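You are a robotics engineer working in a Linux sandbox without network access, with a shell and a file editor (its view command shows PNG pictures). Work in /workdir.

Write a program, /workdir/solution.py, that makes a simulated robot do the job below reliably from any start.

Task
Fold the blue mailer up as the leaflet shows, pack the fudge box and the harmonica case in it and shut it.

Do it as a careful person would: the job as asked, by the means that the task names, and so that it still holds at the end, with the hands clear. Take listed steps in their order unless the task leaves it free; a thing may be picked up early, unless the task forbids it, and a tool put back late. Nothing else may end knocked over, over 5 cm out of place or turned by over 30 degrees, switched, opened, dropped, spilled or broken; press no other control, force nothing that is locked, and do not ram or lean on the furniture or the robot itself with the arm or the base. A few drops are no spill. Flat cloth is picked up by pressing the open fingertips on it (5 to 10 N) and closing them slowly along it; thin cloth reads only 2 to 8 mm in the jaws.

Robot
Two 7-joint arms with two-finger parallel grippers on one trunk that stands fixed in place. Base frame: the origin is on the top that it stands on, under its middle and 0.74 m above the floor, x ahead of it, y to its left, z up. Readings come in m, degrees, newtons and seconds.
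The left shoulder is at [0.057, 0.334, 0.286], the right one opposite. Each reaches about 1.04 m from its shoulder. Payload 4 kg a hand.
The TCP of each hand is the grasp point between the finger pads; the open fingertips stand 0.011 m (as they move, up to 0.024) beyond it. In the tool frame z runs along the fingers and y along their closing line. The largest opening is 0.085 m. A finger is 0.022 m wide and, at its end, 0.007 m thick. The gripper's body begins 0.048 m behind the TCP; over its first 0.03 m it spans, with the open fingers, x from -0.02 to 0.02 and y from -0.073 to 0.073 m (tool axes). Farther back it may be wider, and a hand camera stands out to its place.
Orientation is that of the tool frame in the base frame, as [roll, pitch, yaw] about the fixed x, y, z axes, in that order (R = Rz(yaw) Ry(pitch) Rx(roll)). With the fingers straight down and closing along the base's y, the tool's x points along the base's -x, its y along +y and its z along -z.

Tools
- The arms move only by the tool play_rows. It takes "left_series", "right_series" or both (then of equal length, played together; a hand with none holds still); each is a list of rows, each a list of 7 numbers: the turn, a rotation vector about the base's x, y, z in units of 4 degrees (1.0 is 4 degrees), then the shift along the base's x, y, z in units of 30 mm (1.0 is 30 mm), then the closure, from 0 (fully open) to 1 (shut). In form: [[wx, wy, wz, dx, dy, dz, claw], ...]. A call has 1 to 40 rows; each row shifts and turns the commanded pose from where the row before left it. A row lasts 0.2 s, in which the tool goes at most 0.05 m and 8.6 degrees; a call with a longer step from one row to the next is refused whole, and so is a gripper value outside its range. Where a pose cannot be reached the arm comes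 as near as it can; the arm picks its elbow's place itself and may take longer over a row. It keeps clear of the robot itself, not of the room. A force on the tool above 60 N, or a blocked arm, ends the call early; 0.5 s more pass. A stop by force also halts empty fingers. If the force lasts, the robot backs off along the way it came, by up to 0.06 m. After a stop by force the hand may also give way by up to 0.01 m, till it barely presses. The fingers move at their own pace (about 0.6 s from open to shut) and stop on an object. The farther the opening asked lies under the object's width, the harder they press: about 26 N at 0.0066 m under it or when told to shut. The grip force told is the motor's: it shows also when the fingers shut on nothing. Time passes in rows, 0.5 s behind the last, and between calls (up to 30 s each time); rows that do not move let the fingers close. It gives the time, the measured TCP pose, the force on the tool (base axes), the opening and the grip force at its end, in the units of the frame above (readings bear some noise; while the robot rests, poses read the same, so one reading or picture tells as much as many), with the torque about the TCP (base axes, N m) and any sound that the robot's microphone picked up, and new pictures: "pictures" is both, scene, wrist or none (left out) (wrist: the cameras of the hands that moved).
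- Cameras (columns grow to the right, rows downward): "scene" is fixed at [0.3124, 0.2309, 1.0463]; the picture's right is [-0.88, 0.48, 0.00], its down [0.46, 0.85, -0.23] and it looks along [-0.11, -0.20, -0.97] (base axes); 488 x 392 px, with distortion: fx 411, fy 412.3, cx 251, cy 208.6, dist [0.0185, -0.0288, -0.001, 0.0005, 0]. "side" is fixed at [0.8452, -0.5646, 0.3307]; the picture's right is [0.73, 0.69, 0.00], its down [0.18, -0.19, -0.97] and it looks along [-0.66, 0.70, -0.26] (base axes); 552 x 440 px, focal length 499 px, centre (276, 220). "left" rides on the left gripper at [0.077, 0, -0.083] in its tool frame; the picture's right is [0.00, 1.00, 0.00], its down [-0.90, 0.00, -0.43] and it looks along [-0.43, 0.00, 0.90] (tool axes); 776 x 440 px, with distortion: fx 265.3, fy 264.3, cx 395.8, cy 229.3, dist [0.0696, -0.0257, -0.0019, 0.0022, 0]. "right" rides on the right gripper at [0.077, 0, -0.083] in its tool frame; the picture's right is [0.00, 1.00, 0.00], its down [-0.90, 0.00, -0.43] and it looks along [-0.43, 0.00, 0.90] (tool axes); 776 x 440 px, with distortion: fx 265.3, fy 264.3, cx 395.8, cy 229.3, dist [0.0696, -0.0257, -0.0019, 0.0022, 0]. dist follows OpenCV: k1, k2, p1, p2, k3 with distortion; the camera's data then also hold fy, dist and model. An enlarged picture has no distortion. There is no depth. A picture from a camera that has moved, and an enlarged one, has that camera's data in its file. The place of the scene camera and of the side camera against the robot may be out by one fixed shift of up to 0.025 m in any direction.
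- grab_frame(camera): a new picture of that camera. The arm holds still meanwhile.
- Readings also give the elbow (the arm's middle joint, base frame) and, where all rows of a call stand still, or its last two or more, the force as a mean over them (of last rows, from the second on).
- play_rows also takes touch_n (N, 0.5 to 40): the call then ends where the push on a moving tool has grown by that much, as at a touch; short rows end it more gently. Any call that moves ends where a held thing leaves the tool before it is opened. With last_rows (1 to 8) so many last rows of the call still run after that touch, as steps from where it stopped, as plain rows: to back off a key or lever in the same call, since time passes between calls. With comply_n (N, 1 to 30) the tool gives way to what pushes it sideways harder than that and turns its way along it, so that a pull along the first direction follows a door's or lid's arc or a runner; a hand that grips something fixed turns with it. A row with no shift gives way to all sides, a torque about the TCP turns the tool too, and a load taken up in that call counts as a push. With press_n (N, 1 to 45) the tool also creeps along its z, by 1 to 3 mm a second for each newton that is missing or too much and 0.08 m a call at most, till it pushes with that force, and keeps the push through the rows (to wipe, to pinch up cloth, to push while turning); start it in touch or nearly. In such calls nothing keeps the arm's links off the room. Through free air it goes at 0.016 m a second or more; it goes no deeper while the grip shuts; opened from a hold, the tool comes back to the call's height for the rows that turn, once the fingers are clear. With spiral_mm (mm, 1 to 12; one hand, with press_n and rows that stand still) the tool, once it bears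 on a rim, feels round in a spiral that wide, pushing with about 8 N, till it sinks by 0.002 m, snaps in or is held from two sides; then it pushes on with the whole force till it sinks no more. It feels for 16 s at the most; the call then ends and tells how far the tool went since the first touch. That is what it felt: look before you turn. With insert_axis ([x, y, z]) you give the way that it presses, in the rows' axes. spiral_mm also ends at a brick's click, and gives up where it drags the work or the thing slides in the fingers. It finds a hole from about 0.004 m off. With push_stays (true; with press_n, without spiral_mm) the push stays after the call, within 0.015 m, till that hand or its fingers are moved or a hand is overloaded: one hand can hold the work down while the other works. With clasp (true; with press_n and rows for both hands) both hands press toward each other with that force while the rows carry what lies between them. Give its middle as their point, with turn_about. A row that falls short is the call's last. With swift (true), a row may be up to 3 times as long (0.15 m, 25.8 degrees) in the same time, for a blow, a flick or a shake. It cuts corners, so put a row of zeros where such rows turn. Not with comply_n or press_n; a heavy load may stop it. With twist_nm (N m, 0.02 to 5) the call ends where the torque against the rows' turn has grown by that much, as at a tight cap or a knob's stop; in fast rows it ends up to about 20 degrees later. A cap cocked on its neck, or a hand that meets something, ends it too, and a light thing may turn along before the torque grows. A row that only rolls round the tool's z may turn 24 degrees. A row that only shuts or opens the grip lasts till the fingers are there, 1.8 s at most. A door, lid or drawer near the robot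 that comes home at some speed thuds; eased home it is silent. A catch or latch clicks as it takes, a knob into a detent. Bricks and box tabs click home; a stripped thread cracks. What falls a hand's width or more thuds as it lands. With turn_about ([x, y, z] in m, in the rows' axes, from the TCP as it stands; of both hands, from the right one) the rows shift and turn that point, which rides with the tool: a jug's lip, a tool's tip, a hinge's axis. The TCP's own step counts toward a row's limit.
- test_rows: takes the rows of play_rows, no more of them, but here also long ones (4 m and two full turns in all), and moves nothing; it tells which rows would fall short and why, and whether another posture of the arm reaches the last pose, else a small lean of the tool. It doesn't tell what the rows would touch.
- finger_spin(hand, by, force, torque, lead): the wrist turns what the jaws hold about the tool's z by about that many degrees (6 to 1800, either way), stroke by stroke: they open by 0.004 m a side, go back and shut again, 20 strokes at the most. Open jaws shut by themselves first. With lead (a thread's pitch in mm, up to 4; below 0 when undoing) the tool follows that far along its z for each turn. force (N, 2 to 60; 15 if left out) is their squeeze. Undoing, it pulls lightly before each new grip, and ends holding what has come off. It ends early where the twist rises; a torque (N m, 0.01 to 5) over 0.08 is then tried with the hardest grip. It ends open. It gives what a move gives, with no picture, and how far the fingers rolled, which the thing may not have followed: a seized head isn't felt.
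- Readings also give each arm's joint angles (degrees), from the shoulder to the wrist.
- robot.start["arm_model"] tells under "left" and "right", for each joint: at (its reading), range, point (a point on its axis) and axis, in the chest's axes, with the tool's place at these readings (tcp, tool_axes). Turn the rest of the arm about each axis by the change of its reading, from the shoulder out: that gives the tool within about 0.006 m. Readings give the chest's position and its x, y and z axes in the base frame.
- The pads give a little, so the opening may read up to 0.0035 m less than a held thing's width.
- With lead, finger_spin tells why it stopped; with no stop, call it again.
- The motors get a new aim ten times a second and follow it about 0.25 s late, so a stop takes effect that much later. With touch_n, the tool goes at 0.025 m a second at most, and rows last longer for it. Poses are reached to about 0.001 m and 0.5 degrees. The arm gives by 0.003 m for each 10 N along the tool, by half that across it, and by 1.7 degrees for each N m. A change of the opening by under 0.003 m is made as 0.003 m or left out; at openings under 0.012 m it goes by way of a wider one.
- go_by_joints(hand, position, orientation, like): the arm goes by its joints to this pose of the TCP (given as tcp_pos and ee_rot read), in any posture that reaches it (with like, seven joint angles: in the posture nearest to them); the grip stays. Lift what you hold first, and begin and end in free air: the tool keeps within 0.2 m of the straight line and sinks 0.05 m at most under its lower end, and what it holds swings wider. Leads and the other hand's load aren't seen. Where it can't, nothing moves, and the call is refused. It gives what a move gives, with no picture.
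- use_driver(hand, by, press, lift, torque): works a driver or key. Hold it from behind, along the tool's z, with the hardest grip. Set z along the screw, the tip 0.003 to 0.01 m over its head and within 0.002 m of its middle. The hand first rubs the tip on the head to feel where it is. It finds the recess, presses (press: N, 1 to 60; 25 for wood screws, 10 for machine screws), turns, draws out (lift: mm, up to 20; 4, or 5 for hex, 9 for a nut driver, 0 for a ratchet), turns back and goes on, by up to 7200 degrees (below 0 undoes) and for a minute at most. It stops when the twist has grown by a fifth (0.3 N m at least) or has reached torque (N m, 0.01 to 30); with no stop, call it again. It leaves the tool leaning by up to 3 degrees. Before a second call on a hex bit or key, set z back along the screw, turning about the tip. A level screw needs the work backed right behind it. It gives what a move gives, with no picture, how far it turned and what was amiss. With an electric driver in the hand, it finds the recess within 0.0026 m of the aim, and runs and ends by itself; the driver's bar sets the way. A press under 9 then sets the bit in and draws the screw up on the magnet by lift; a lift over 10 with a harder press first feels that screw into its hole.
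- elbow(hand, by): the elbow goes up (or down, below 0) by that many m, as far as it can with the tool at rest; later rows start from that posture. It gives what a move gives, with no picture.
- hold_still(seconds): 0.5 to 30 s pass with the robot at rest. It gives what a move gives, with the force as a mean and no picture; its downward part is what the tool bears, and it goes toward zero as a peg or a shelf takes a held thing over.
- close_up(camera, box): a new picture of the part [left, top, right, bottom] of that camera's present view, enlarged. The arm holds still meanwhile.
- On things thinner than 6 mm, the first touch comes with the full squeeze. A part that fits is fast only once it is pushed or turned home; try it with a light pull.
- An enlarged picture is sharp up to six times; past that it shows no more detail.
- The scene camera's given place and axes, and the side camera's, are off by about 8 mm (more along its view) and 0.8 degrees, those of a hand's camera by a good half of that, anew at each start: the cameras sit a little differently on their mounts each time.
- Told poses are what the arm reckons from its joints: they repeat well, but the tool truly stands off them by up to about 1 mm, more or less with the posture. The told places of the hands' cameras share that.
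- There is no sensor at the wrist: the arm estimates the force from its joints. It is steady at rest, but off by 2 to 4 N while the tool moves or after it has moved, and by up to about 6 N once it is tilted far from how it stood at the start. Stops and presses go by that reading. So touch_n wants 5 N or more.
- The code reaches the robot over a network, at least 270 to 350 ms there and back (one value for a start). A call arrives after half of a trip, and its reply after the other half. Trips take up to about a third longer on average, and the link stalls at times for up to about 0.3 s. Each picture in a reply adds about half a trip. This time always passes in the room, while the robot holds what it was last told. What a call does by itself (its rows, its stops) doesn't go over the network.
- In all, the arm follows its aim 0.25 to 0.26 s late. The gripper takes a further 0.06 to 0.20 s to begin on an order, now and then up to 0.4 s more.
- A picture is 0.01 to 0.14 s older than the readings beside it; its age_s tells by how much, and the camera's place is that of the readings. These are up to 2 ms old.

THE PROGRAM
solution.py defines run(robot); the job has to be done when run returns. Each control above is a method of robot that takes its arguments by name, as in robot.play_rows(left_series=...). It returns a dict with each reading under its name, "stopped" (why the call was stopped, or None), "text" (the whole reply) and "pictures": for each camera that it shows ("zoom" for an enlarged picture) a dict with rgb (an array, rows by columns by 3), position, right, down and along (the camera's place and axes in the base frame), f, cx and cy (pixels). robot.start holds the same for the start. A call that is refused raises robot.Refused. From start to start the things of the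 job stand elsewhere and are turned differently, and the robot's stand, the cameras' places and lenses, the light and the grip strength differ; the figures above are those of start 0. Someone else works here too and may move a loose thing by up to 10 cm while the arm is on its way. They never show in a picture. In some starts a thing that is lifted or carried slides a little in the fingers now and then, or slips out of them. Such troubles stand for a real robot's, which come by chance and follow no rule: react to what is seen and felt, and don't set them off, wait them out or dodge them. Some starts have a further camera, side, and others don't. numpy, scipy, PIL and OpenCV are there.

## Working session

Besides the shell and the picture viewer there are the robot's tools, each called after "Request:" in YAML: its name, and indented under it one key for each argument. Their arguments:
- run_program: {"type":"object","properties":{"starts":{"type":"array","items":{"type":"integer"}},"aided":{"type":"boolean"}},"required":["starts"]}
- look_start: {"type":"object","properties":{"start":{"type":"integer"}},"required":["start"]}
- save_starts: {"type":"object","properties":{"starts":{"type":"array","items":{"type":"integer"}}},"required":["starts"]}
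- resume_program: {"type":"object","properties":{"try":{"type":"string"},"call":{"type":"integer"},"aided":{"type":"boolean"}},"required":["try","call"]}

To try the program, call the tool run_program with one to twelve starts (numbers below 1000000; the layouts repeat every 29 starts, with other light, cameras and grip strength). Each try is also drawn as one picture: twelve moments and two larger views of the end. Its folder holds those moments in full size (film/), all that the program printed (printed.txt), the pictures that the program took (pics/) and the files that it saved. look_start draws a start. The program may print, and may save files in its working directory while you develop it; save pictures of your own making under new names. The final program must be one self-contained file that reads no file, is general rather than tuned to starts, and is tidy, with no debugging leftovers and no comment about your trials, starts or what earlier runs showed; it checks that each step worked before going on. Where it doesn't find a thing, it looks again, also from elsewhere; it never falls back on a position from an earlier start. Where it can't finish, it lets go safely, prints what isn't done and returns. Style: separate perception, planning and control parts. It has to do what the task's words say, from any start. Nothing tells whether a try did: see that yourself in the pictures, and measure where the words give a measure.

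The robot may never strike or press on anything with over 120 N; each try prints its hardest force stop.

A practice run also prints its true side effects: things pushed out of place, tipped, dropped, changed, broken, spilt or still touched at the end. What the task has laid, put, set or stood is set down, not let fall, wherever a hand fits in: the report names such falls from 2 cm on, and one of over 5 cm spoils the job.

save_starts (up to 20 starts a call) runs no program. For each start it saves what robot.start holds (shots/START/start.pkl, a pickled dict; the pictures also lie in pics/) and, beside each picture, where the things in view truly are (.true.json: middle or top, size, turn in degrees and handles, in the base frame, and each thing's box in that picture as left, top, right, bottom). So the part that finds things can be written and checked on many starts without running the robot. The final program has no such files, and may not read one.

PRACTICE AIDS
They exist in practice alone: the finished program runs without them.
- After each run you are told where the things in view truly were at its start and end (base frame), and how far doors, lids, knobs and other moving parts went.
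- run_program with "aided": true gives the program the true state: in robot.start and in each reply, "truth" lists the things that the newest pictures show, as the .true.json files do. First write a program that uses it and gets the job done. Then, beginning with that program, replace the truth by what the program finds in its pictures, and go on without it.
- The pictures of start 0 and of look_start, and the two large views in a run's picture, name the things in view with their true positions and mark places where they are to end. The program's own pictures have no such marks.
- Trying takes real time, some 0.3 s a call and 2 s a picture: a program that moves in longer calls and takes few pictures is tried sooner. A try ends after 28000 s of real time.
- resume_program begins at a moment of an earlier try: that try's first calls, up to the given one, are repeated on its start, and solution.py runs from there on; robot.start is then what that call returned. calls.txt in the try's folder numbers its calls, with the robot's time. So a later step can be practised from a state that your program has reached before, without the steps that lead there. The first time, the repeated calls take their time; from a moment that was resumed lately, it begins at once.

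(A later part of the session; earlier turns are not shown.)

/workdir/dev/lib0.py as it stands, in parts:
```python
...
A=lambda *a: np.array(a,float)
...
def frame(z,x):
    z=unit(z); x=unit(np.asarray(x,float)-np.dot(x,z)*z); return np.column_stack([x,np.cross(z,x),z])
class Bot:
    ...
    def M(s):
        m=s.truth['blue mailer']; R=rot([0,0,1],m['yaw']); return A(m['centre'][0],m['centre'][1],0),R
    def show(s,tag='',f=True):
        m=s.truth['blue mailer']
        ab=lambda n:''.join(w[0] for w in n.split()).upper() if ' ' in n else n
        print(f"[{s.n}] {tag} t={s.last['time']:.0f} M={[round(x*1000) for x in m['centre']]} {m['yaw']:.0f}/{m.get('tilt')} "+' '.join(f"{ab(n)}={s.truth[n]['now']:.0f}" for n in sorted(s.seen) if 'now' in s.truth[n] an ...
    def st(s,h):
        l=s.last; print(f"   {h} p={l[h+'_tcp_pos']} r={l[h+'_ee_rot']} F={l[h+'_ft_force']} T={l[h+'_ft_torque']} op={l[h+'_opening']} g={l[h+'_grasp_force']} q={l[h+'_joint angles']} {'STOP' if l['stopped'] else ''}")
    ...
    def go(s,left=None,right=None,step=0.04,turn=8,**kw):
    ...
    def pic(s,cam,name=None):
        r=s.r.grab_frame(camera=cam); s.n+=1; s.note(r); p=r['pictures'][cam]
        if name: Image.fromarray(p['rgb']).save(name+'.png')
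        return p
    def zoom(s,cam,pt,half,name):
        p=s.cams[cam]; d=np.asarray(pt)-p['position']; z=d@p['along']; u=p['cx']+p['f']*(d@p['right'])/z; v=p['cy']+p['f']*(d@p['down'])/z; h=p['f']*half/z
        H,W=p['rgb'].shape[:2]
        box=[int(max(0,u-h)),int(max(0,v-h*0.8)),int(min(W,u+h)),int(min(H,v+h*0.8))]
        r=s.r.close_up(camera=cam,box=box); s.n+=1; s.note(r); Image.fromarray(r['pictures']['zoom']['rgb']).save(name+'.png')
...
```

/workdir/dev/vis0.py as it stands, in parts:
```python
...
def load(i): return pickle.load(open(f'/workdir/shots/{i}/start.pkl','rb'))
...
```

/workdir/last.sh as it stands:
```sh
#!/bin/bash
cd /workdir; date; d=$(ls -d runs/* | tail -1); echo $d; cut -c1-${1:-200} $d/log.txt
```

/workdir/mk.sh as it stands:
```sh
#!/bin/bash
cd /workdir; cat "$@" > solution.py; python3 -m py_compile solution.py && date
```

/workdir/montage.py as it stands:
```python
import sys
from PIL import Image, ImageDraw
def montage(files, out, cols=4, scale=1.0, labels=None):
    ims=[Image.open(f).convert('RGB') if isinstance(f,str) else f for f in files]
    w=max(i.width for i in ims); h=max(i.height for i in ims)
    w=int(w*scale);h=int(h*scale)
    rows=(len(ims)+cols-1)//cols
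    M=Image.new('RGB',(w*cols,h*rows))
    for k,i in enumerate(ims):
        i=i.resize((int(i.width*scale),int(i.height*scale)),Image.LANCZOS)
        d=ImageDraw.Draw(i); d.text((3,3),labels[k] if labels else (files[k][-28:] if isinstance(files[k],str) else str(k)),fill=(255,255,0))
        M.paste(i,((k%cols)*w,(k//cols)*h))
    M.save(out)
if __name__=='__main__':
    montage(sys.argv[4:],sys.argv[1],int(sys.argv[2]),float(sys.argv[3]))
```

View /workdir/start0/pics/000_scene.png

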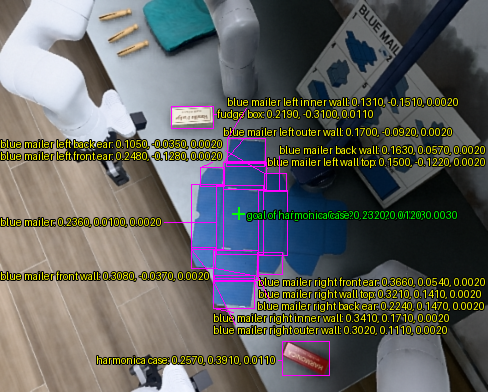

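View /workdir/start0/pics/000_side.png

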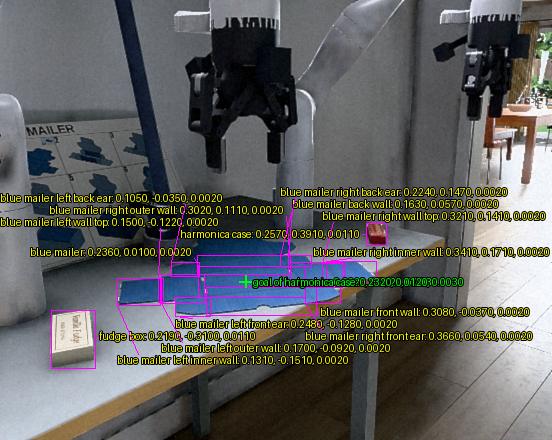

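```bash
cd /workdir; ls -t v | head -60; ls pics | head; cat dev/e7.py; cat shots/12/pics/000_scene.true.json | head -c 6000
```

```text
a.png
d.png
c.png
b.png
def run(robot):
    b=Bot(robot); b.pic('scene'); b.show('start'); b.auto=True
    o,R=b.M(); W=lambda x,y,z:o+R@A(x,y,z)
    s,c=sd,cd; b.claw['left']=1
    def pose(t,p):
        T=frame(R@A(0,s(t),-c(t)),R@A(1,0,0)); 
        return (p-R@A(0,0.006*c(t),0.006*s(t))-T@A(0,0,0.024),T,1)
    def at(a,r=0.05):
        return pose(max(35,a-70),W(-0.065,-0.054-r*c(a)-0.0015*s(a),0.0015+r*s(a)-0.0015*c(a)))
    p,T,_=pose(35,W(-0.065,-0.16,0.10))
    b.go(right=[(p,frame(T[:,2],R@A(0,1,1)),1),(p,T,1)]); b.st('right')
    b.go(right=[pose(35,W(-0.065,-0.14,0.03)),pose(35,W(-0.065,-0.13,0.012)),pose(35,W(-0.065,-0.108,0.012))]); b.show('under'); b.st('right')
    b.go(right=[at(x) for x in (30,45,60,75)],step=0.008); b.show('75')
    prev=75
    for a in (90,120,140,160):
        b.go(right=[at(x) for x in range(prev,a,10)]+[at(a)]+[(None,)]*2,step=0.012); b.show(f'fold{a}')
        prev=int(a*0.55)-10
        b.go(right=[at(x) for x in range(a-10,prev-1,-10)]+[(None,)]*2,step=0.015); b.show(f'  back')
    b.note(robot.hold_still(seconds=20)); b.show('wait'); b.st('right')
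{"time_s": 0.0, "things": [{"name": "blue mailer", "centre": [0.217, -0.021, 0.002], "size": [0.176, 0.108, 0.003], "yaw": 88.0, "tilt": 0, "foot_top_z": [0.0, 0.003], "box": [221, 153, 294, 216]}, {"name": "fudge box", "centre": [0.185, -0.355, 0.011], "size": [0.115, 0.05, 0.021], "yaw": 39.0, "tilt": 0, "foot_top_z": [0.0, 0.021], "box": [124, 219, 171, 251]}, {"name": "blue mailer inside", "top": [0.213, -0.021, 0.003], "size": [0.132, 0.081], "yaw": 88.0}, {"name": "harmonica case", "centre": [0.286, 0.326, 0.011], "size": [0.11, 0.036, 0.021], "yaw": 147.0, "tilt": 0, "foot_top_z": [0.0, 0.021], "box": [368, 123, 383, 163]}, {"name": "blue mailer left front ear", "centre": [0.299, -0.132, 0.002], "handles": [[0.295, -0.15, 0.002]], "moves": "turns", "axis": [-1.0, 0.03, 0.0], "pivot": [0.302, -0.108, 0.002], "now": -0.0, "shut_open": [90.0, 0.0], "box": [226, 217, 251, 239]}, {"name": "blue mailer right front ear", "centre": [0.305, 0.085, 0.002], "handles": [[0.302, 0.103, 0.002]], "moves": "turns", "axis": [1.0, -0.03, 0.0], "pivot": [0.307, 0.061, 0.002], "now": -0.0, "shut_open": [90.0, 0.0], "box": [294, 180, 317, 206]}, {"name": "blue mailer left inner wall", "centre": [0.212, -0.213, 0.002], "handles": [[0.211, -0.237, 0.002]], "moves": "turns", "axis": [-1.0, 0.03, 0.0], "pivot": [0.213, -0.181, 0.002], "now": 0.0, "shut_open": [90.0, 0.0], "box": [179, 196, 216, 238]}, {"name": "blue mailer left wall top", "centre": [0.213, -0.178, 0.002], "moves": "turns", "axis": [-1.0, 0.03, 0.0], "pivot": [0.213, -0.174, 0.002], "now": 0.0, "shut_open": [90.0, 0.0], "box": [199, 195, 218, 227]}, {"name": "blue mailer right inner wall", "centre": [0.223, 0.171, 0.002], "handles": [[0.223, 0.195, 0.002]], "moves": "turns", "axis": [1.0, -0.03, 0.0], "pivot": [0.222, 0.139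, 0.002], "now": 0.0, "shut_open": [90.0, 0.0], "box": [298, 132, 335, 173]}, {"name": "blue mailer right wall top", "centre": [0.222, 0.136, 0.002], "moves": "turns", "axis": [1.0, -0.03, 0.0], "pivot": [0.222, 0.132, 0.002], "now": 0.0, "shut_open": [90.0, 0.0], "box": [296, 142, 316, 174]}, {"name": "blue mailer right outer wall", "centre": [0.221, 0.1, 0.002], "moves": "turns", "axis": [1.0, -0.03, 0.0], "pivot": [0.22, 0.067, 0.002], "now": -0.0, "shut_open": [90.0, 0.0], "box": [276, 142, 314, 186]}, {"name": "blue mailer front wall", "centre": [0.303, -0.024, 0.002], "moves": "turns", "axis": [-0.03, -1.0, 0.0], "pivot": [0.271, -0.023, 0.002], "now": 0.0, "shut_open": [90.0, 0.0], "box": [240, 186, 305, 236]}, {"name": "blue mailer left outer wall", "centre": [0.214, -0.142, 0.002], "moves": "turns", "axis": [-1.0, 0.03, 0.0], "pivot": [0.215, -0.109, 0.002], "now": -0.0, "shut_open": [90.0, 0.0], "box": [200, 183, 239, 228]}, {"name": "blue mailer right back ear", "centre": [0.135, 0.09, 0.002], "handles": [[0.14, 0.108, 0.002]], "moves": "turns", "axis": [1.0, -0.03, 0.0], "pivot": [0.132, 0.066, 0.002], "now": 0.0, "shut_open": [90.0, 0.0], "box": [264, 131, 289, 152]}, {"name": "blue mailer left back ear", "centre": [0.129, -0.127, 0.002], "handles": [[0.132, -0.146, 0.002]], "moves": "turns", "axis": [-1.0, 0.03, 0.0], "pivot": [0.128, -0.103, 0.002], "now": 0.0, "shut_open": [90.0, 0.0], "box": [199, 162, 221, 189]}]}
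```

```bash
cd /workdir; ls -la v runs/003_start21 runs/003_start21/pics runs/004_start12 runs/004_start12/pics | head -80
```

```text
runs/003_start21:
total 2392
drwxr-xr-x  4 agent agent   4096 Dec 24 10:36 .
drwxr-xr-x 18 agent agent   4096 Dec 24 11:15 ..
-rw-r--r--  1 agent agent 243693 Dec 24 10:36 blank.png
-rw-r--r--  1 agent agent    102 Jan  1  1970 calls.txt
drwxr-xr-x  2 agent agent   4096 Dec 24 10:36 film
-rw-r--r--  1 agent agent 815389 Jan  1  1970 film.png
-rw-r--r--  1 agent agent 277731 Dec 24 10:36 leaf_a.png
-rw-r--r--  1 agent agent 273204 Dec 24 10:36 leaf_all.png
-rw-r--r--  1 agent agent 261865 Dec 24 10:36 leaf_b.png
-rw-r--r--  1 agent agent 269594 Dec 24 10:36 leaf_c.png
-rw-r--r--  1 agent agent 268071 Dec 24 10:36 leaf_d.png
drwxr-xr-x  2 agent agent   4096 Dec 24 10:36 pics
-rw-r--r--  1 agent agent   3929 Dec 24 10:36 printed.txt
-rw-r--r--  1 agent agent    640 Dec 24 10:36 solution.py

runs/003_start21/pics:
total 3208
drwxr-xr-x 2 agent agent   4096 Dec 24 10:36 .
drwxr-xr-x 4 agent agent   4096 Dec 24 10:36 ..
-rw-r--r-- 1 agent agent    276 Jan  1  1970 000_left.json
-rw-r--r-- 1 agent agent 417091 Jan  1  1970 000_left.png
-rw-r--r-- 1 agent agent    270 Jan  1  1970 000_right.json
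-rw-r--r-- 1 agent agent 514891 Jan  1  1970 000_right.png
-rw-r--r-- 1 agent agent    275 Jan  1  1970 000_scene.json
-rw-r--r-- 1 agent agent 263218 Jan  1  1970 000_scene.png
-rw-r--r-- 1 agent agent    197 Jan  1  1970 000_side.json
-rw-r--r-- 1 agent agent 371939 Jan  1  1970 000_side.png
-rw-r--r-- 1 agent agent    197 Jan  1  1970 001_zoom.json
-rw-r--r-- 1 agent agent 281500 Jan  1  1970 001_zoom.png
-rw-r--r-- 1 agent agent    199 Jan  1  1970 002_zoom.json
-rw-r--r-- 1 agent agent 285320 Jan  1  1970 002_zoom.png
-rw-r--r-- 1 agent agent    200 Jan  1  1970 003_zoom.json
-rw-r--r-- 1 agent agent 270529 Jan  1  1970 003_zoom.png
-rw-r--r-- 1 agent agent    199 Jan  1  1970 004_zoom.json
-rw-r--r-- 1 agent agent 278264 Jan  1  1970 004_zoom.png
-rw-r--r-- 1 agent agent    200 Jan  1  1970 005_zoom.json
-rw-r--r-- 1 agent agent 276306 Jan  1  1970 005_zoom.png
-rw-r--r-- 1 agent agent    197 Jan  1  1970 006_zoom.json
-rw-r--r-- 1 agent agent 259449 Jan  1  1970 006_zoom.png

runs/004_start12:
total 1300
drwxr-xr-x  4 agent agent    4096 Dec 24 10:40 .
drwxr-xr-x 18 agent agent    4096 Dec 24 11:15 ..
-rw-r--r--  1 agent agent     206 Jan  1  1970 calls.txt
drwxr-xr-x  2 agent agent    4096 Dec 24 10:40 film
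-rw-r--r--  1 agent agent 1023700 Jan  1  1970 film.png
drwxr-xr-x  2 agent agent    4096 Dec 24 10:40 pics
-rw-r--r--  1 agent agent    4801 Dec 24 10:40 printed.txt
-rw-r--r--  1 agent agent    4818 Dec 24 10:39 solution.py
-rw-r--r--  1 agent agent  269656 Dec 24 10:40 z1.png

runs/004_start12/pics:
total 3800
drwxr-xr-x 2 agent agent   4096 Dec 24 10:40 .
drwxr-xr-x 4 agent agent   4096 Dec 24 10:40 ..
-rw-r--r-- 1 agent agent    274 Jan  1  1970 000_left.json
-rw-r--r-- 1 agent agent 454132 Jan  1  1970 000_left.png
-rw-r--r-- 1 agent agent    272 Jan  1  1970 000_right.json
-rw-r--r-- 1 agent agent 501390 Jan  1  1970 000_right.png
-rw-r--r-- 1 agent agent    274 Jan  1  1970 000_scene.json
-rw-r--r-- 1 agent agent 282886 Jan  1  1970 000_scene.png
-rw-r--r-- 1 agent agent    196 Jan  1  1970 000_side.json
-rw-r--r-- 1 agent agent 342936 Jan  1  1970 000_side.png
-rw-r--r-- 1 agent agent    272 Jan  1  1970 001_left.json
-rw-r--r-- 1 agent agent 451997 Jan  1  1970 001_left.png
-rw-r--r-- 1 agent agent    274 Jan  1  1970 001_right.json
-rw-r--r-- 1 agent agent 511206 Jan  1  1970 001_right.png
-rw-r--r-- 1 agent agent    274 Jan  1  1970 001_scene.json
-rw-r--r-- 1 agent agent 283227 Jan  1  1970 001_scene.png
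-rw-r--r-- 1 agent agent    276 Jan  1  1970 011_left.json
-rw-r--r-- 1 agent agent 420784 Jan  1  1970 011_left.png
-rw-r--r-- 1 agent agent    274 Jan  1  1970 011_scene.json
-rw-r--r-- 1 agent agent 283740 Jan  1  1970 011_scene.png
-rw-r--r-- 1 agent agent    197 Jan  1  1970 012_zoom.json
-rw-r--r-- 1 agent agent 287265 Jan  1  1970 012_zoom.png

v:
```

```bash
cd /workdir; python3 montage.py v/a.png 2 1.0 runs/003_start21/leaf_a.png runs/003_start21/leaf_b.png runs/003_start21/leaf_c.png runs/003_start21/leaf_d.png; ls runs/00[4-9]*/*.png runs/01*/*.png
```

```text
runs/004_start12/film.png
runs/004_start12/z1.png
runs/005_start10/film.png
runs/005_start10/z10.png
runs/005_start10/z45.png
runs/006_start12/film.png
runs/006_start12/z0.png
runs/006_start12/z10.png
runs/006_start12/z45.png
runs/007_start12/film.png
runs/007_start12/z0.png
runs/007_start12/z10.png
runs/007_start12/z45.png
runs/008_start12/film.png
runs/008_start12/z0.png
runs/008_start12/z10.png
runs/008_start12/z45.png
runs/009_start12/film.png
runs/009_start12/l.png
runs/010_start12/film.png
runs/010_start12/z20.png
runs/011_start12/film.png
runs/011_start12/z20.png
runs/012_start12/film.png
runs/012_start12/z10.png
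runs/012_start12/z22.png
runs/012_start12/z35.png
runs/013_start12/film.png
runs/013_start12/z7.png
runs/014_start12/film.png
runs/015_start12/film.png
runs/015_start12/z6.png
runs/016_start12/film.png
runs/017_start12/film.png
runs/018_start12/film.png
```

View /workdir/v/a.png

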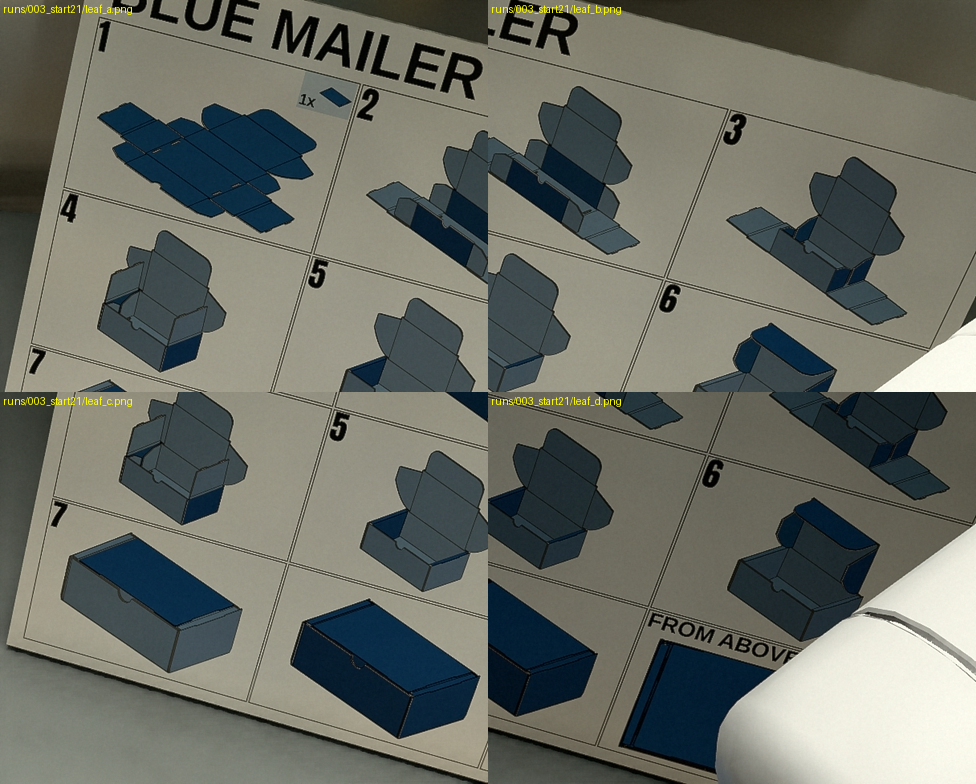

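View /workdir/runs/004_start12/pics/011_left.png

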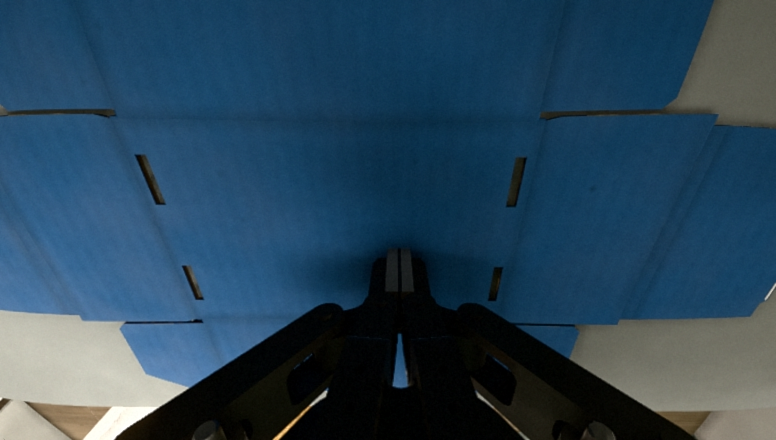

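```bash
cd /workdir; cat dev/e5.py; echo ------; cat dev/e6.py; echo -----; cat runs/018_start12/calls.txt | cut -c1-120; cut -c1-260 runs/018_start12/log.txt; python3 -c "
import pickle
s=pickle.load(open('shots/12/start.pkl','rb'))
import pprint; pprint.pprint(s['arm_model'],width=200,compact=True)"
```

```text
def run(robot):
    b=Bot(robot); b.st('left'); b.st('right'); print(robot.start.keys())
    b.go(right=[(None,)]*3); b.st('left'); b.st('right')
    b.go(left=[(None,)]*3); b.st('left'); b.st('right')
    b.pic('left','l'); b.show()
------
def run(robot):
    b=Bot(robot); b.cams=robot.start['pictures']; b.show('start')
    o,R=b.M(); W=lambda x,y,z:o+R@A(x,y,z)
    s,c=sd,cd
    w=0.055; cl=1-w/0.085
    D=frame(R@A(0,-s(14),-c(14)),R@A(0,1,0))
    def pose(t,p):
        T=frame(R@A(0,s(t),-c(t)),R@A(-1,0,0)); sg=-np.sign(T[:,1]@R[:,1])
        return (p-T@A(0,sg*w/2,tipz(w)),T,cl)
    X=-0.03
    b.go(left=[(tcp(W(0.0,0.03,0.15),D),D,1),(tcp(W(0.0,0.03,0.008),D),D,1)],right=[pose(6,W(X,-0.128,0.2)),pose(6,W(X,-0.128,0.015))])
    r=b.go(left=[(None,)]*6,press_n=32,push_stays=True); b.show()
    L=0.064; t=6
    b.go(right=pose(t,W(X,-0.128,-0.006)),step=0.002,touch_n=5); 
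    q=b.pose("right")[0]-A(0,0,0.0012); print('tilt',t,'edge z at touch',(b.pose('right')[0]-pose(t,W(0,0,0))[0])[2])
    b.go(right=[(q,),(q+R@A(0,0.018,0),)]+[(None,)]*3,step=0.002); b.show('edge')
    q=b.cmd['right'][0]; Lc=L-0.006
    for a in (4,8,15,20,25,30,35):
        b.go(right=[(q+R@A(0,Lc*(1-c(a)),Lc*s(a)),)]+[(None,)]*2,step=0.003); b.show(f'lift{a}')
    b.go(right=[(b.cmd['right'][0]+R@A(0,-0.025,0),)]); b.show('off')
    if b.truth['front wall']['now']<6: return
    b.go(left=[(tcp(W(0.0,0.03,0.02),D),D,1),(tcp(W(0.075,0.03,0.02),D),D,1),(tcp(W(0.075,0.03,0.008),D),D,1)])
    r=b.go(left=[(None,)]*6,press_n=25,push_stays=True); b.show()
    def at(a,r=0.05):
        return pose(max(35,a-60),W(-0.065,-0.054-r*c(a)-0.0015*s(a),0.0015+r*s(a)-0.0015*c(a)))
    w=0.014; cl=1
    b.go(right=[pose(35,W(-0.065,-0.14,0.02)),pose(35,W(-0.065,-0.13,0.007)),pose(35,W(-0.065,-0.112,0.007))]); b.show('under')
    w=-0.014
    for a in (30,45,60,75,90,105,120,135):
        b.go(right=[at(a,0.05)]+[(None,)]*2,step=0.005); b.show(f'fold{a}')
        if a in (45,90,105,120,135):
            b.go(right=[at(x) for x in range(a-10,a-55,-10) if x>10]+[(None,)]*2,step=0.01); b.show(f'  back')
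            if a<135: b.go(right=[at(x) for x in range(a-40,a,10) if x>10],step=0.01)
    for k in range(3):
        b.note(robot.hold_still(seconds=5)); b.show('wait')
    b.zoom('side',W(-0.03,-0.06,0.04),0.12,f'z{t}')
-----
1 4.1 s play_rows
2 6.1 s play_rows
3 8.8 s play_rows
4 12.2 s play_rows
5 13.8 s play_rows
6 15.4 s play_rows
7 17.2 s play_rows
8 18.7 s play_rows
9 20.3 s play_rows
10 21.9 s play_rows
11 23.5 s play_rows
12 23.8 s grab_frame
13 25.9 s play_rows
14 27.9 s play_rows
15 29.9 s play_rows
16 31.0 s play_rows
17 32.4 s play_rows
18 33.8 s play_rows
19 35.8 s play_rows
20 36.1 s grab_frame
21 41.8 s play_rows
22 43.4 s play_rows
23 46.0 s play_rows
24 47.8 s play_rows
25 49.9 s play_rows
26 53.3 s play_rows
27 55.9 s play_rows
28 59.7 s play_rows
29 62.9 s play_rows
30 66.7 s play_rows
31 70.5 s play_rows
32 91.3 s hold_still
[1] start t=36 M=[217, -22, 2] 88/0 FW=28   l p=[186.6, 54.0, 27.6] F=[-2.1, 0.5, 24.2] | r p=[318.0, -53.7, 73.7] F=[-0.1, 0.9, -0.3]
   right p=[0.393, -0.0936, 0.1155] r=[-144.7, 0.1, 88.2] F=[0.0, 3.1, -0.8] T=[-0.29, 0.2, 0.22] op=0.0 g=27.6 q=[2.3, 56.9, -43.5, 78.9, 13.1, 83.6, 44.0] 
[3] under t=43 M=[217, -22, 2] 88/0 FW=28   l p=[186.7, 53.9, 27.6] F=[-1.9, 0.3, 24.1] | r p=[341.3, -92.1, 27.6] F=[0.4, 2.3, -0.6]
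   right p=[0.3413, -0.0921, 0.0276] r=[-144.9, 0.0, 88.2] F=[0.4, 2.3, -0.6] T=[-0.41, 0.31, 0.16] op=0.0 g=28.1 q=[3.0, 62.0, -41.7, 91.3, 16.7, 67.0, 41.3] 
[4] 75 t=46 M=[213, -24, 2] 86/1 BW=1 FW=70 ROW=1   l p=[186.3, 53.3, 27.7] F=[-2.7, 0.0, 23.4] | r p=[301.8, -91.5, 65.2] F=[3.8, 2.8, -1.7]
[5] fold90 t=48 M=[211, -25, 2] 84/0 FW=79 ROW=1   l p=[186.1, 53.0, 27.5] F=[-3.1, -0.5, 23.5] | r p=[289.5, -90.7, 67.2] F=[3.5, 1.1, -1.6]
[6]   back t=50 M=[210, -25, 2] 84/0 FW=40 ROW=1   l p=[186.1, 53.0, 27.5] F=[-3.1, -0.6, 23.6] | r p=[326.2, -91.5, 48.4] F=[0.1, 3.7, -1.0]
[7] fold120 t=53 M=[206, -27, 2] 81/0 FW=97   l p=[185.6, 52.5, 27.6] F=[-3.6, -1.0, 23.4] | r p=[268.0, -89.2, 57.4] F=[3.2, 4.1, 1.9]
[8]   back t=56 M=[205, -28, 2] 80/0 FW=49   l p=[185.6, 52.4, 27.6] F=[-3.5, -1.1, 23.2] | r p=[313.7, -91.3, 59.8] F=[0.2, 2.1, -0.7]
[9] fold140 t=60 M=[203, -28, 2] 79/0 FW=115   l p=[185.5, 52.3, 27.6] F=[-3.5, -1.2, 23.2] | r p=[258.5, -88.8, 38.9] F=[5.7, 3.0, 5.4]
[10]   back t=63 M=[202, -29, 2] 78/0 FW=58   l p=[185.5, 52.3, 27.6] F=[-3.6, -1.3, 23.2] | r p=[306.0, -90.6, 64.4] F=[0.1, 3.7, -0.5]
   TXT stops so far: 1, the hardest at 79 N
   STOP stopped in row 16 (right hand): the force on the tool passed its limit
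[11] fold160 t=67 M=[198, -29, 2] 77/0 FW=95   l p=[184.8, 52.4, 28.2] F=[-0.6, -0.7, 2.5] | r p=[262.7, -89.9, 43.3] F=[4.7, 2.5, -1.2]
   TXT stops so far: 1, the hardest at 79 N
[12]   back t=70 M=[197, -29, 2] 76/0 FW=59   l p=[185.1, 52.4, 28.0] F=[-0.9, -1.3, 2.0] | r p=[297.2, -89.0, 68.2] F=[-0.2, 3.7, -0.8]
[12] wait t=91 M=[197, -29, 2] 76/0 FW=59   l p=[185.3, 52.4, 28.1] F=[-0.5, -1.4, 1.8] | r p=[297.3, -89.0, 68.3] F=[-0.3, 3.7, -0.9]
   right p=[0.2973, -0.089, 0.0683] r=[-142.4, -0.1, 88.3] F=[-0.3, 3.7, -0.9] T=[-0.5, 0.24, 0.35] op=0.0 g=28.1 q=[3.1, 56.6, -43.3, 97.3, 11.6, 67.0, 40.4] 
{'left': {'at': [-2.09, 18.48, -36.9, 88.99, 11.29, 76.3, 143.92],
          'axis': [[0.0, 0.0, -1.0], [-0.0365, 0.9993, 0.0], [0.3167, 0.0116, 0.9484], [0.5399, 0.8199, -0.1903], [0.7853, -0.5721, -0.2367], [0.5888, 0.8083, -0.0001], [0.0, -0.0001, -1.0]],
          'point': [[0.06, 0.33, -0.1283], [0.0598, 0.3354, 0.0], [0.1262, 0.3442, 0.1996], [0.1894, 0.3414, 0.4003], [0.3496, 0.2169, 0.3522], [0.4327, 0.1562, 0.3271], [0.4326, 0.156, 0.1597]],
          'range': [[-175.0, 175.0], [-126.0, 126.0], [-175.0, 175.0], [2.0, 145.0], [-175.0, 175.0], [-117.0, 117.0], [-175.0, 175.0]],
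          'slides': [False, False, False, False, False, False, False],
          'tcp': [0.4326, 0.156, 0.0176],
          'tool_axes': [[-1.0, -0.0001, 0.0], [-0.0001, 1.0, -0.0001], [0.0, -0.0001, -1.0]]},
 'right': {'at': [-44.22, 43.6, -87.01, 98.56, 44.07, 81.74, 130.33],
           'axis': [[0.0, 0.0, 1.0], [0.6975, 0.7166, 0.0], [-0.4942, 0.481, -0.7242], [-0.4819, 0.5418, 0.6887], [-0.642, -0.7532, 0.1434], [-0.761, 0.6487, 0.0005], [0.0002, -0.0005, 1.0]],
           'point': [[0.06, -0.33, -0.1283], [0.0563, -0.3339, 0.0], [0.1558, -0.4396, 0.1524], [0.2567, -0.5373, 0.3091], [0.3874, -0.3769, 0.2836], [0.4553, -0.297, 0.2685],
                     [0.4551, -0.2968, 0.101]],
           'range': [[-175.0, 175.0], [-126.0, 126.0], [-175.0, 175.0], [2.0, 145.0], [-175.0, 175.0], [-117.0, 117.0], [-175.0, 175.0]],
           'slides': [False, False, False, False, False, False, False],
           'tcp': [0.4551, -0.2967, -0.0411],
           'tool_axes': [[-1.0, 0.002, 0.0002], [0.002, 1.0, 0.0005], [-0.0002, 0.0005, -1.0]]}}
```

```bash
cd /workdir; cat > dev/e8.py <<'E'
def run(robot):
    b=Bot(robot); b.pic('scene'); b.show('start'); b.auto=True
    o,R=b.M(); W=lambda x,y,z:o+R@A(x,y,z)
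    s,c=sd,cd; b.claw['left']=1
    D=frame(R@A(0,-s(15),-c(15)),R@A(0,1,0))
    def lp(p): return (p-D@A(0,0,0.011),D,0)
    def pose(t,p):
        T=frame(R@A(0,s(t),-c(t)),R@A(0,-1,0))
        return (p-T@A(0,0,0.024),T,1)
    p,T,_=pose(15,W(0,-0.15,0.12))
    b.go(left=[(b.cmd['left'][0]+A(0,0,0.03),),lp(W(0,0.04,0.04)),lp(W(0,0.04,0.010))],right=[(p,frame(T[:,2],R@A(1,0.3,0)),1),(p,T,1)]); b.st('right'); b.st('left')
    b.go(left=[(None,)]*6,press_n=25,push_stays=True); b.show('hold')
    X=0.035
    b.go(right=[pose(15,W(X,-0.14,0.03)),pose(15,W(X,-0.135,0.012))]); b.show('pre')
    b.go(right=[pose(15,W(X,-0.11,0.02)),pose(15,W(X,-0.09,0.04)),pose(15,W(X,-0.065,0.045))],step=0.01); b.show('90')
    def at(a,r=0.048): return pose(15,W(X,-0.054-r*c(a)-0.0015*s(a)-0.011,0.0015+r*s(a)-0.0015*c(a)))
    for a in (120,140,155,165,175):
        b.go(right=[at(x) for x in range(100,a,10)]+[at(a)]+[(None,)]*2,step=0.012); b.show(f'fold{a}')
        b.go(right=[at(x) for x in range(a-10,89,-10)]+[pose(15,W(X,-0.095,0.05))]+[(None,)]*2,step=0.015); b.show(f'  back')
    b.go(right=[at(x) for x in range(100,175,10)]+[at(175),at(182)]+[(None,)]*4,step=0.012); b.show(f'foldmax')
    b.cams=robot.grab_frame(camera='side')['pictures']; b.zoom('side',W(0,-0.03,0.03),0.12,'z1')
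    b.go(right=[at(x) for x in range(170,89,-10)]+[pose(15,W(X,-0.095,0.05))]+[(None,)]*2,step=0.015); b.show(f'  back')
E
./mk.sh dev/lib0.py dev/e8.py
```

```text
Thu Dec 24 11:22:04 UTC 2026
```

Request:
resume_program:
  try: "018_start12"
  call: 19
  aided: true

```text
start 12: the program ran to its end; ended at 87 s after 19 calls; force stops 0; side effects: gift box is still touched; picture: runs/019_start12/film.png
truly, at the start (base frame, m): blue mailer middle [0.217, -0.021, 0.002], turned 88.0 degrees; fudge box middle [0.185, -0.355, 0.011], turned 39.0 degrees; blue mailer inside top [0.213, -0.021, 0.003], turned 88.0 degrees; harmonica case middle [0.286, 0.326, 0.011], turned 147.0 degrees; blue mailer left front ear middle [0.299, -0.132, 0.002], turned to -0.0 degrees (shut 90.0, open 0.0); blue mailer right front ear middle [0.305, 0.085, 0.002], turned to -0.0 degrees (shut 90.0, open 0.0); blue mailer left inner wall middle [0.212, -0.213, 0.002], turned to 0.0 degrees (shut 90.0, open 0.0); blue mailer left wall top middle [0.213, -0.178, 0.002], turned to 0.0 degrees (shut 90.0, open 0.0); blue mailer right inner wall middle [0.223, 0.171, 0.002], turned to 0.0 degrees (shut 90.0, open 0.0); blue mailer right wall top middle [0.222, 0.136, 0.002], turned to 0.0 degrees (shut 90.0, open 0.0); blue mailer right outer wall middle [0.221, 0.1, 0.002], turned to -0.0 degrees (shut 90.0, open 0.0); blue mailer front wall middle [0.303, -0.024, 0.002], turned to 0.0 degrees (shut 90.0, open 0.0); blue mailer left outer wall middle [0.214, -0.142, 0.002], turned to -0.0 degrees (shut 90.0, open 0.0); blue mailer right back ear middle [0.135, 0.09, 0.002], turned to 0.0 degrees (shut 90.0, open 0.0); blue mailer left back ear middle [0.129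, -0.127, 0.002], turned to 0.0 degrees (shut 90.0, open 0.0)
truly, at the end (base frame, m): blue mailer middle [0.217, -0.023, 0.002], turned 88.0 degrees; fudge box middle [0.185, -0.355, 0.011], turned 39.0 degrees; blue mailer inside top [0.213, -0.023, 0.003], turned 88.0 degrees; harmonica case middle [0.286, 0.326, 0.011], turned 147.0 degrees; blue mailer back wall middle [0.13, -0.02, 0.002], turned to 0.1 degrees (shut 90.0, open 0.0); blue mailer front wall middle [0.268, -0.024, 0.034], turned to 94.6 degrees (shut 90.0, open 0.0); blue mailer right front ear middle [0.288, 0.077, 0.034], turned to -42.7 degrees (shut 90.0, open 0.0); blue mailer left back ear middle [0.128, -0.128, 0.002], turned to 0.0 degrees (shut 90.0, open 0.0); blue mailer right back ear middle [0.136, 0.089, 0.002], turned to 0.1 degrees (shut 90.0, open 0.0); blue mailer left outer wall middle [0.213, -0.144, 0.002], turned to 0.1 degrees (shut 90.0, open 0.0); blue mailer right outer wall middle [0.221, 0.098, 0.002], turned to 0.1 degrees (shut 90.0, open 0.0); blue mailer lid middle [0.046, -0.017, 0.002], turned to -0.1 degrees (shut 90.0, open 0.0); blue mailer left front ear middle [0.281, -0.127, 0.034], turned to -42.7 degrees (shut 90.0, open 0.0); blue mailer left wall top middle [0.211, -0.179, 0.002], turned to -0.0 degrees (shut 90.0, open 0.0); blue mailer right wall top middle [0.222, 0.134, 0.002], turned to -0.0 degrees (shut 90.0, open 0.0); blue mailer left lid wing middle [0.042, -0.118, 0.002], turned to -0.0 degrees (shut 90.0, open 0.0)
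truly, parts that move: blue mailer left front ear turns from 90 (shut) to 0 (open) degrees: -0 at the start, -78.8 to -0 on the way, -42.7 at the end; blue mailer right front ear turns from 90 (shut) to 0 (open) degrees: -0 at the start, -78.8 to -0 on the way, -42.7 at the end; blue mailer left inner wall turns from 90 (shut) to 0 (open) degrees: 0 at the start, 0 to 0 on the way, 0 at the end; blue mailer left wall top turns from 90 (shut) to 0 (open) degrees: 0 at the start, 0 to 0 on the way, -0 at the end; blue mailer right inner wall turns from 90 (shut) to 0 (open) degrees: 0 at the start, 0 to 0 on the way, -0 at the end; blue mailer right wall top turns from 90 (shut) to 0 (open) degrees: 0 at the start, 0 to 0 on the way, -0 at the end; blue mailer right outer wall turns from 90 (shut) to 0 (open) degrees: -0 at the start, -0 to 0.7 on the way, 0.1 at the end; blue mailer front wall turns from 90 (shut) to 0 (open) degrees: 0 at the start, 0 to 161.9 on the way, 94.6 at the end
```

```bash
cd /workdir; ./last.sh 250
```

```text
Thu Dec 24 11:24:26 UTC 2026
runs/019_start12
[1] start t=36 M=[217, -22, 2] 88/0 FW=28   l p=[186.6, 54.0, 27.6] F=[-2.1, 0.5, 24.2] | r p=[318.0, -53.7, 73.7] F=[-0.1, 0.9, -0.3]
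   right p=[0.3724, -0.0287, 0.1426] r=[-180.0, 15.1, -1.8] F=[-0.6, 2.8, -1.3] T=[-0.17, 0.06, 0.05] op=0.0 g=27.9 q=[21.8, 37.8, -24.6, 91.1, 4.7, 64.6, -47.3] 
   left p=[0.1756, -0.0209, 0.0158] r=[179.8, 15.1, 178.1] F=[1.0, 0.0, 6.0] T=[0.12, 0.04, -0.02] op=0.0855 g=0.7 q=[67.1, 41.4, -23.6, 124.3, 66.0, 33.6, 35.3] 
   resync left 5.0
[3] hold t=46 M=[217, -22, 2] 88/0 FW=28   l p=[175.5, -21.1, 15.0] F=[-3.6, 2.7, 24.7] | r p=[372.5, -28.9, 142.7] F=[-0.5, 3.2, -1.3]
[4] pre t=48 M=[217, -22, 2] 88/0 FW=28   l p=[175.6, -21.1, 15.0] F=[-3.6, 2.7, 24.7] | r p=[358.9, 6.9, 35.1] F=[1.2, 1.0, 0.3]
[5] 90 t=50 M=[217, -22, 3] 88/2 BW=2 FW=86   l p=[175.5, -21.2, 15.1] F=[-3.4, 2.7, 24.8] | r p=[290.9, 9.2, 68.7] F=[4.7, 3.0, -1.4]
[6] fold120 t=52 M=[217, -22, 4] 88/3 BW=3 FW=115 ROW=1   l p=[175.5, -21.2, 15.2] F=[-3.5, 2.6, 24.9] | r p=[267.7, 9.7, 67.8] F=[5.6, 2.3, 0.4]
[7]   back t=54 M=[217, -23, 2] 88/0 FW=62   l p=[175.6, -21.3, 15.0] F=[-3.3, 2.3, 24.4] | r p=[318.8, 7.8, 73.1] F=[-1.3, 1.0, -1.3]
[8] fold140 t=57 M=[217, -23, 2] 88/0 FW=136 LFE=-2 RFE=-2   l p=[175.6, -21.3, 15.0] F=[-3.2, 2.3, 24.4] | r p=[252.9, 10.4, 58.2] F=[2.7, 1.0, 3.2]
[9]   back t=60 M=[217, -23, 2] 88/0 FW=70 LFE=-1 RFE=-1   l p=[175.6, -21.3, 15.0] F=[-3.1, 2.1, 24.4] | r p=[318.4, 7.9, 73.8] F=[-1.7, 1.6, 1.0]
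[10] fold155 t=63 M=[217, -23, 2] 88/0 FW=144 LFE=-19 RFE=-19   l p=[175.7, -21.4, 15.0] F=[-3.1, 2.3, 24.4] | r p=[247.8, 11.0, 52.4] F=[4.6, 1.1, 12.8]
   resync right 6.3
[11]   back t=66 M=[217, -23, 2] 88/0 FW=78 LFE=-6 RFE=-6   l p=[175.7, -21.4, 15.0] F=[-2.9, 1.9, 24.3] | r p=[317.4, 8.6, 67.6] F=[0.6, 2.2, -1.0]
   resync right 6.0
[12] fold165 t=69 M=[217, -23, 2] 88/0 FW=150 LFE=-37 RFE=-37   l p=[175.7, -21.4, 15.0] F=[-2.8, 2.0, 24.3] | r p=[246.6, 12.4, 46.6] F=[5.9, -1.9, 19.6]
   resync right 8.6
[13]   back t=72 M=[217, -23, 2] 88/0 FW=84 LFE=-23 RFE=-23   l p=[175.7, -21.5, 15.0] F=[-1.7, 1.6, 24.1] | r p=[316.2, 8.6, 65.3] F=[0.1, 1.9, -0.2]
   resync right 8.5
[14] fold175 t=75 M=[217, -23, 2] 88/0 FW=161 LFE=-76 RFE=-76   l p=[175.7, -21.5, 15.0] F=[-1.7, 1.6, 24.1] | r p=[243.5, 13.0, 38.4] F=[2.7, -0.2, 18.6]
   resync right 8.3
[15]   back t=79 M=[217, -23, 2] 88/0 FW=90 LFE=-37 RFE=-37   l p=[175.7, -21.5, 15.0] F=[-1.7, 1.6, 24.1] | r p=[318.1, 8.6, 65.2] F=[-0.2, 1.6, -1.3]
   resync right 8.1
[16] foldmax t=83 M=[217, -23, 2] 88/0 FW=162 LFE=-79 RFE=-79   l p=[175.7, -21.5, 15.0] F=[-1.6, 1.4, 23.6] | r p=[242.8, 12.3, 37.4] F=[2.5, -2.7, 33.2]
   resync right 13.0
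[18]   back t=87 M=[217, -23, 2] 88/0 FW=95 LFE=-43 RFE=-43   l p=[175.8, -21.5, 15.0] F=[-1.5, 1.4, 24.0] | r p=[317.7, 9.1, 60.5] F=[0.2, 1.7, -0.4]
```

```bash
cd /workdir; cat > dev/e9.py <<'E'
def run(robot):
    b=Bot(robot); b.pic('scene'); b.show('start'); b.auto=True
    o,R=b.M(); W=lambda x,y,z:o+R@A(x,y,z)
    s,c=sd,cd; b.claw['right']=1
    def pose(t,cl,up=0,r=0.04):
        T=frame(R@A(0,s(t),-c(t)),R@A(1,0,0))
        return (W(0.04,-0.054-r*s(t),0.0015+r*c(t)+up),T,cl)
    b.go(left=[(b.cmd['left'][0]+A(0,0,0.1),),(A(0.3,0.25,0.25),)],right=[(b.cmd['right'][0]+A(0,0,0.06),),pose(0,0.5,0.09)])
    b.go(right=[pose(0,0.5),pose(0,1),pose(0,1),pose(0,1),pose(0,1)]); b.show('pinch'); b.st('right')
    for t in (10,20,30,40,50):
        b.go(right=[pose(t,1,0.003)]+[(None,)]*2,turn=4); b.pic('side',f's{t}'); b.show(f'tilt{t}')
E
./mk.sh dev/lib0.py dev/e9.py; tail -3 runs/019_start12/calls.txt
```

```text
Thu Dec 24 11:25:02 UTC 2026
36 83.2 s grab_frame
37 83.7 s close_up
38 87.3 s play_rows
```

Request:
resume_program:
  try: "019_start12"
  call: 38
  aided: true

```text
start 12: the program ran to its end; ended at 106 s after 13 calls; force stops 0; side effects: gift box front is still touched; gift box does not stay where it was left; picture: runs/020_start12/film.png
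truly, at the start (base frame, m): blue mailer middle [0.217, -0.021, 0.002], turned 88.0 degrees; fudge box middle [0.185, -0.355, 0.011], turned 39.0 degrees; blue mailer inside top [0.213, -0.021, 0.003], turned 88.0 degrees; harmonica case middle [0.286, 0.326, 0.011], turned 147.0 degrees; blue mailer left front ear middle [0.299, -0.132, 0.002], turned to -0.0 degrees (shut 90.0, open 0.0); blue mailer right front ear middle [0.305, 0.085, 0.002], turned to -0.0 degrees (shut 90.0, open 0.0); blue mailer left inner wall middle [0.212, -0.213, 0.002], turned to 0.0 degrees (shut 90.0, open 0.0); blue mailer left wall top middle [0.213, -0.178, 0.002], turned to 0.0 degrees (shut 90.0, open 0.0); blue mailer right inner wall middle [0.223, 0.171, 0.002], turned to 0.0 degrees (shut 90.0, open 0.0); blue mailer right wall top middle [0.222, 0.136, 0.002], turned to 0.0 degrees (shut 90.0, open 0.0); blue mailer right outer wall middle [0.221, 0.1, 0.002], turned to -0.0 degrees (shut 90.0, open 0.0); blue mailer front wall middle [0.303, -0.024, 0.002], turned to 0.0 degrees (shut 90.0, open 0.0); blue mailer left outer wall middle [0.214, -0.142, 0.002], turned to -0.0 degrees (shut 90.0, open 0.0); blue mailer right back ear middle [0.135, 0.09, 0.002], turned to 0.0 degrees (shut 90.0, open 0.0); blue mailer left back ear middle [0.129, -0.127, 0.002], turned to 0.0 degrees (shut 90.0, open 0.0)
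truly, at the end (base frame, m): blue mailer middle [0.217, -0.024, 0.009], turned 88.0 degrees; fudge box middle [0.185, -0.355, 0.011], turned 39.0 degrees; blue mailer inside top [0.214, -0.023, 0.011], turned 88.0 degrees; harmonica case middle [0.286, 0.326, 0.011], turned 147.0 degrees; blue mailer front wall middle [0.296, -0.026, 0.025], turned to 44.9 degrees (shut 90.0, open 0.0); blue mailer right front ear middle [0.301, 0.082, 0.022], turned to -9.1 degrees (shut 90.0, open 0.0); blue mailer right outer wall middle [0.221, 0.097, 0.009], turned to 0.2 degrees (shut 90.0, open 0.0); blue mailer right wall top middle [0.222, 0.133, 0.009], turned to -0.0 degrees (shut 90.0, open 0.0); blue mailer left front ear middle [0.294, -0.134, 0.022], turned to -9.7 degrees (shut 90.0, open 0.0); blue mailer right inner wall middle [0.223, 0.168, 0.009], turned to -0.0 degrees (shut 90.0, open 0.0); blue mailer back wall middle [0.131, -0.021, 0.015], turned to -0.6 degrees (shut 90.0, open 0.0); blue mailer right back ear middle [0.136, 0.088, 0.015], turned to 0.2 degrees (shut 90.0, open 0.0); blue mailer left outer wall middle [0.214, -0.145, 0.009], turned to 0.1 degrees (shut 90.0, open 0.0); blue mailer left wall top middle [0.213, -0.18, 0.009], turned to -0.0 degrees (shut 90.0, open 0.0); blue mailer left back ear middle [0.129, -0.13, 0.015], turned to 0.0 degrees (shut 90.0, open 0.0); blue mailer left inner wall middle [0.212, -0.216, 0.009], turned to -0.0 degrees (shut 90.0, open 0.0)
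truly, parts that move: blue mailer left front ear turns from 90 (shut) to 0 (open) degrees: -0 at the start, -78.8 to -0 on the way, -9.7 at the end; blue mailer right front ear turns from 90 (shut) to 0 (open) degrees: -0 at the start, -78.8 to -0 on the way, -9.1 at the end; blue mailer left inner wall turns from 90 (shut) to 0 (open) degrees: 0 at the start, 0 to 0 on the way, -0 at the end; blue mailer left wall top turns from 90 (shut) to 0 (open) degrees: 0 at the start, 0 to 0 on the way, -0 at the end; blue mailer right inner wall turns from 90 (shut) to 0 (open) degrees: 0 at the start, 0 to 0 on the way, -0 at the end; blue mailer right wall top turns from 90 (shut) to 0 (open) degrees: 0 at the start, 0 to 0 on the way, -0 at the end; blue mailer right outer wall turns from 90 (shut) to 0 (open) degrees: -0 at the start, -0 to 0.7 on the way, 0.2 at the end; blue mailer front wall turns from 90 (shut) to 0 (open) degrees: 0 at the start, 0 to 161.9 on the way, 44.9 at the end
```

```bash
cd /workdir; ./last.sh 250; d=$(ls -d runs/* | tail -1); python3 montage.py v/a.png 2 0.9 runs/019_start12/z1.png $d/s10.png $d/s30.png $d/s50.png
```

```text
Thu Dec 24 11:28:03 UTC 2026
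runs/020_start12
[1] start t=87 M=[217, -23, 2] 88/0 FW=95 LFE=-43 RFE=-43   l p=[175.9, -21.6, 15.3] F=[-1.5, 1.4, 24.0] | r p=[317.6, 9.4, 60.5] F=[0.2, 1.7, -0.4]
[3] pinch t=95 M=[217, -23, 2] 88/0 FW=90 LFE=-43 RFE=-43   l p=[301.1, 252.2, 240.9] F=[-1.0, -1.9, -1.3] | r p=[271.9, 15.4, 41.5] F=[0.6, -0.2, 0.0]
   right p=[0.2719, 0.0154, 0.0415] r=[-179.9, -0.2, 87.8] F=[0.6, -0.2, 0.0] T=[0.14, 0.2, -0.17] op=0.0027 g=30.1 q=[33.2, 42.9, -36.8, 113.1, 41.5, 37.7, -9.1] 
[5] tilt10 t=96 M=[217, -23, 4] 88/1 FW=80 LFE=-43 RFE=-43   l p=[301.1, 252.1, 240.9] F=[-1.0, -1.9, -1.4] | r p=[279.0, 14.8, 43.7] F=[1.5, 2.1, -1.1]
[7] tilt20 t=99 M=[219, -23, 6] 88/1 FW=70 LFE=-41 RFE=-40   l p=[301.1, 252.2, 240.9] F=[-0.9, -1.8, -1.4] | r p=[287.0, 15.1, 44.6] F=[0.3, 1.3, 3.4]
[9] tilt30 t=101 M=[218, -23, 6] 88/1 FW=60 LFE=-25 RFE=-22   l p=[301.1, 252.1, 240.9] F=[-0.8, -1.9, -1.2] | r p=[292.4, 14.7, 41.2] F=[1.8, 3.6, 3.9]
[11] tilt40 t=103 M=[218, -24, 5] 88/0 FW=51 LFE=-15 RFE=-12   l p=[301.1, 252.1, 240.9] F=[-0.8, -1.9, -1.3] | r p=[298.5, 13.8, 35.8] F=[1.1, 3.1, 2.8]
[13] tilt50 t=106 M=[217, -24, 9] 88/5 FW=45 LFE=-10 RFE=-9   l p=[301.1, 252.2, 240.9] F=[-0.8, -1.9, -1.3] | r p=[302.2, 14.1, 30.6] F=[1.2, 3.6, -0.3]
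```

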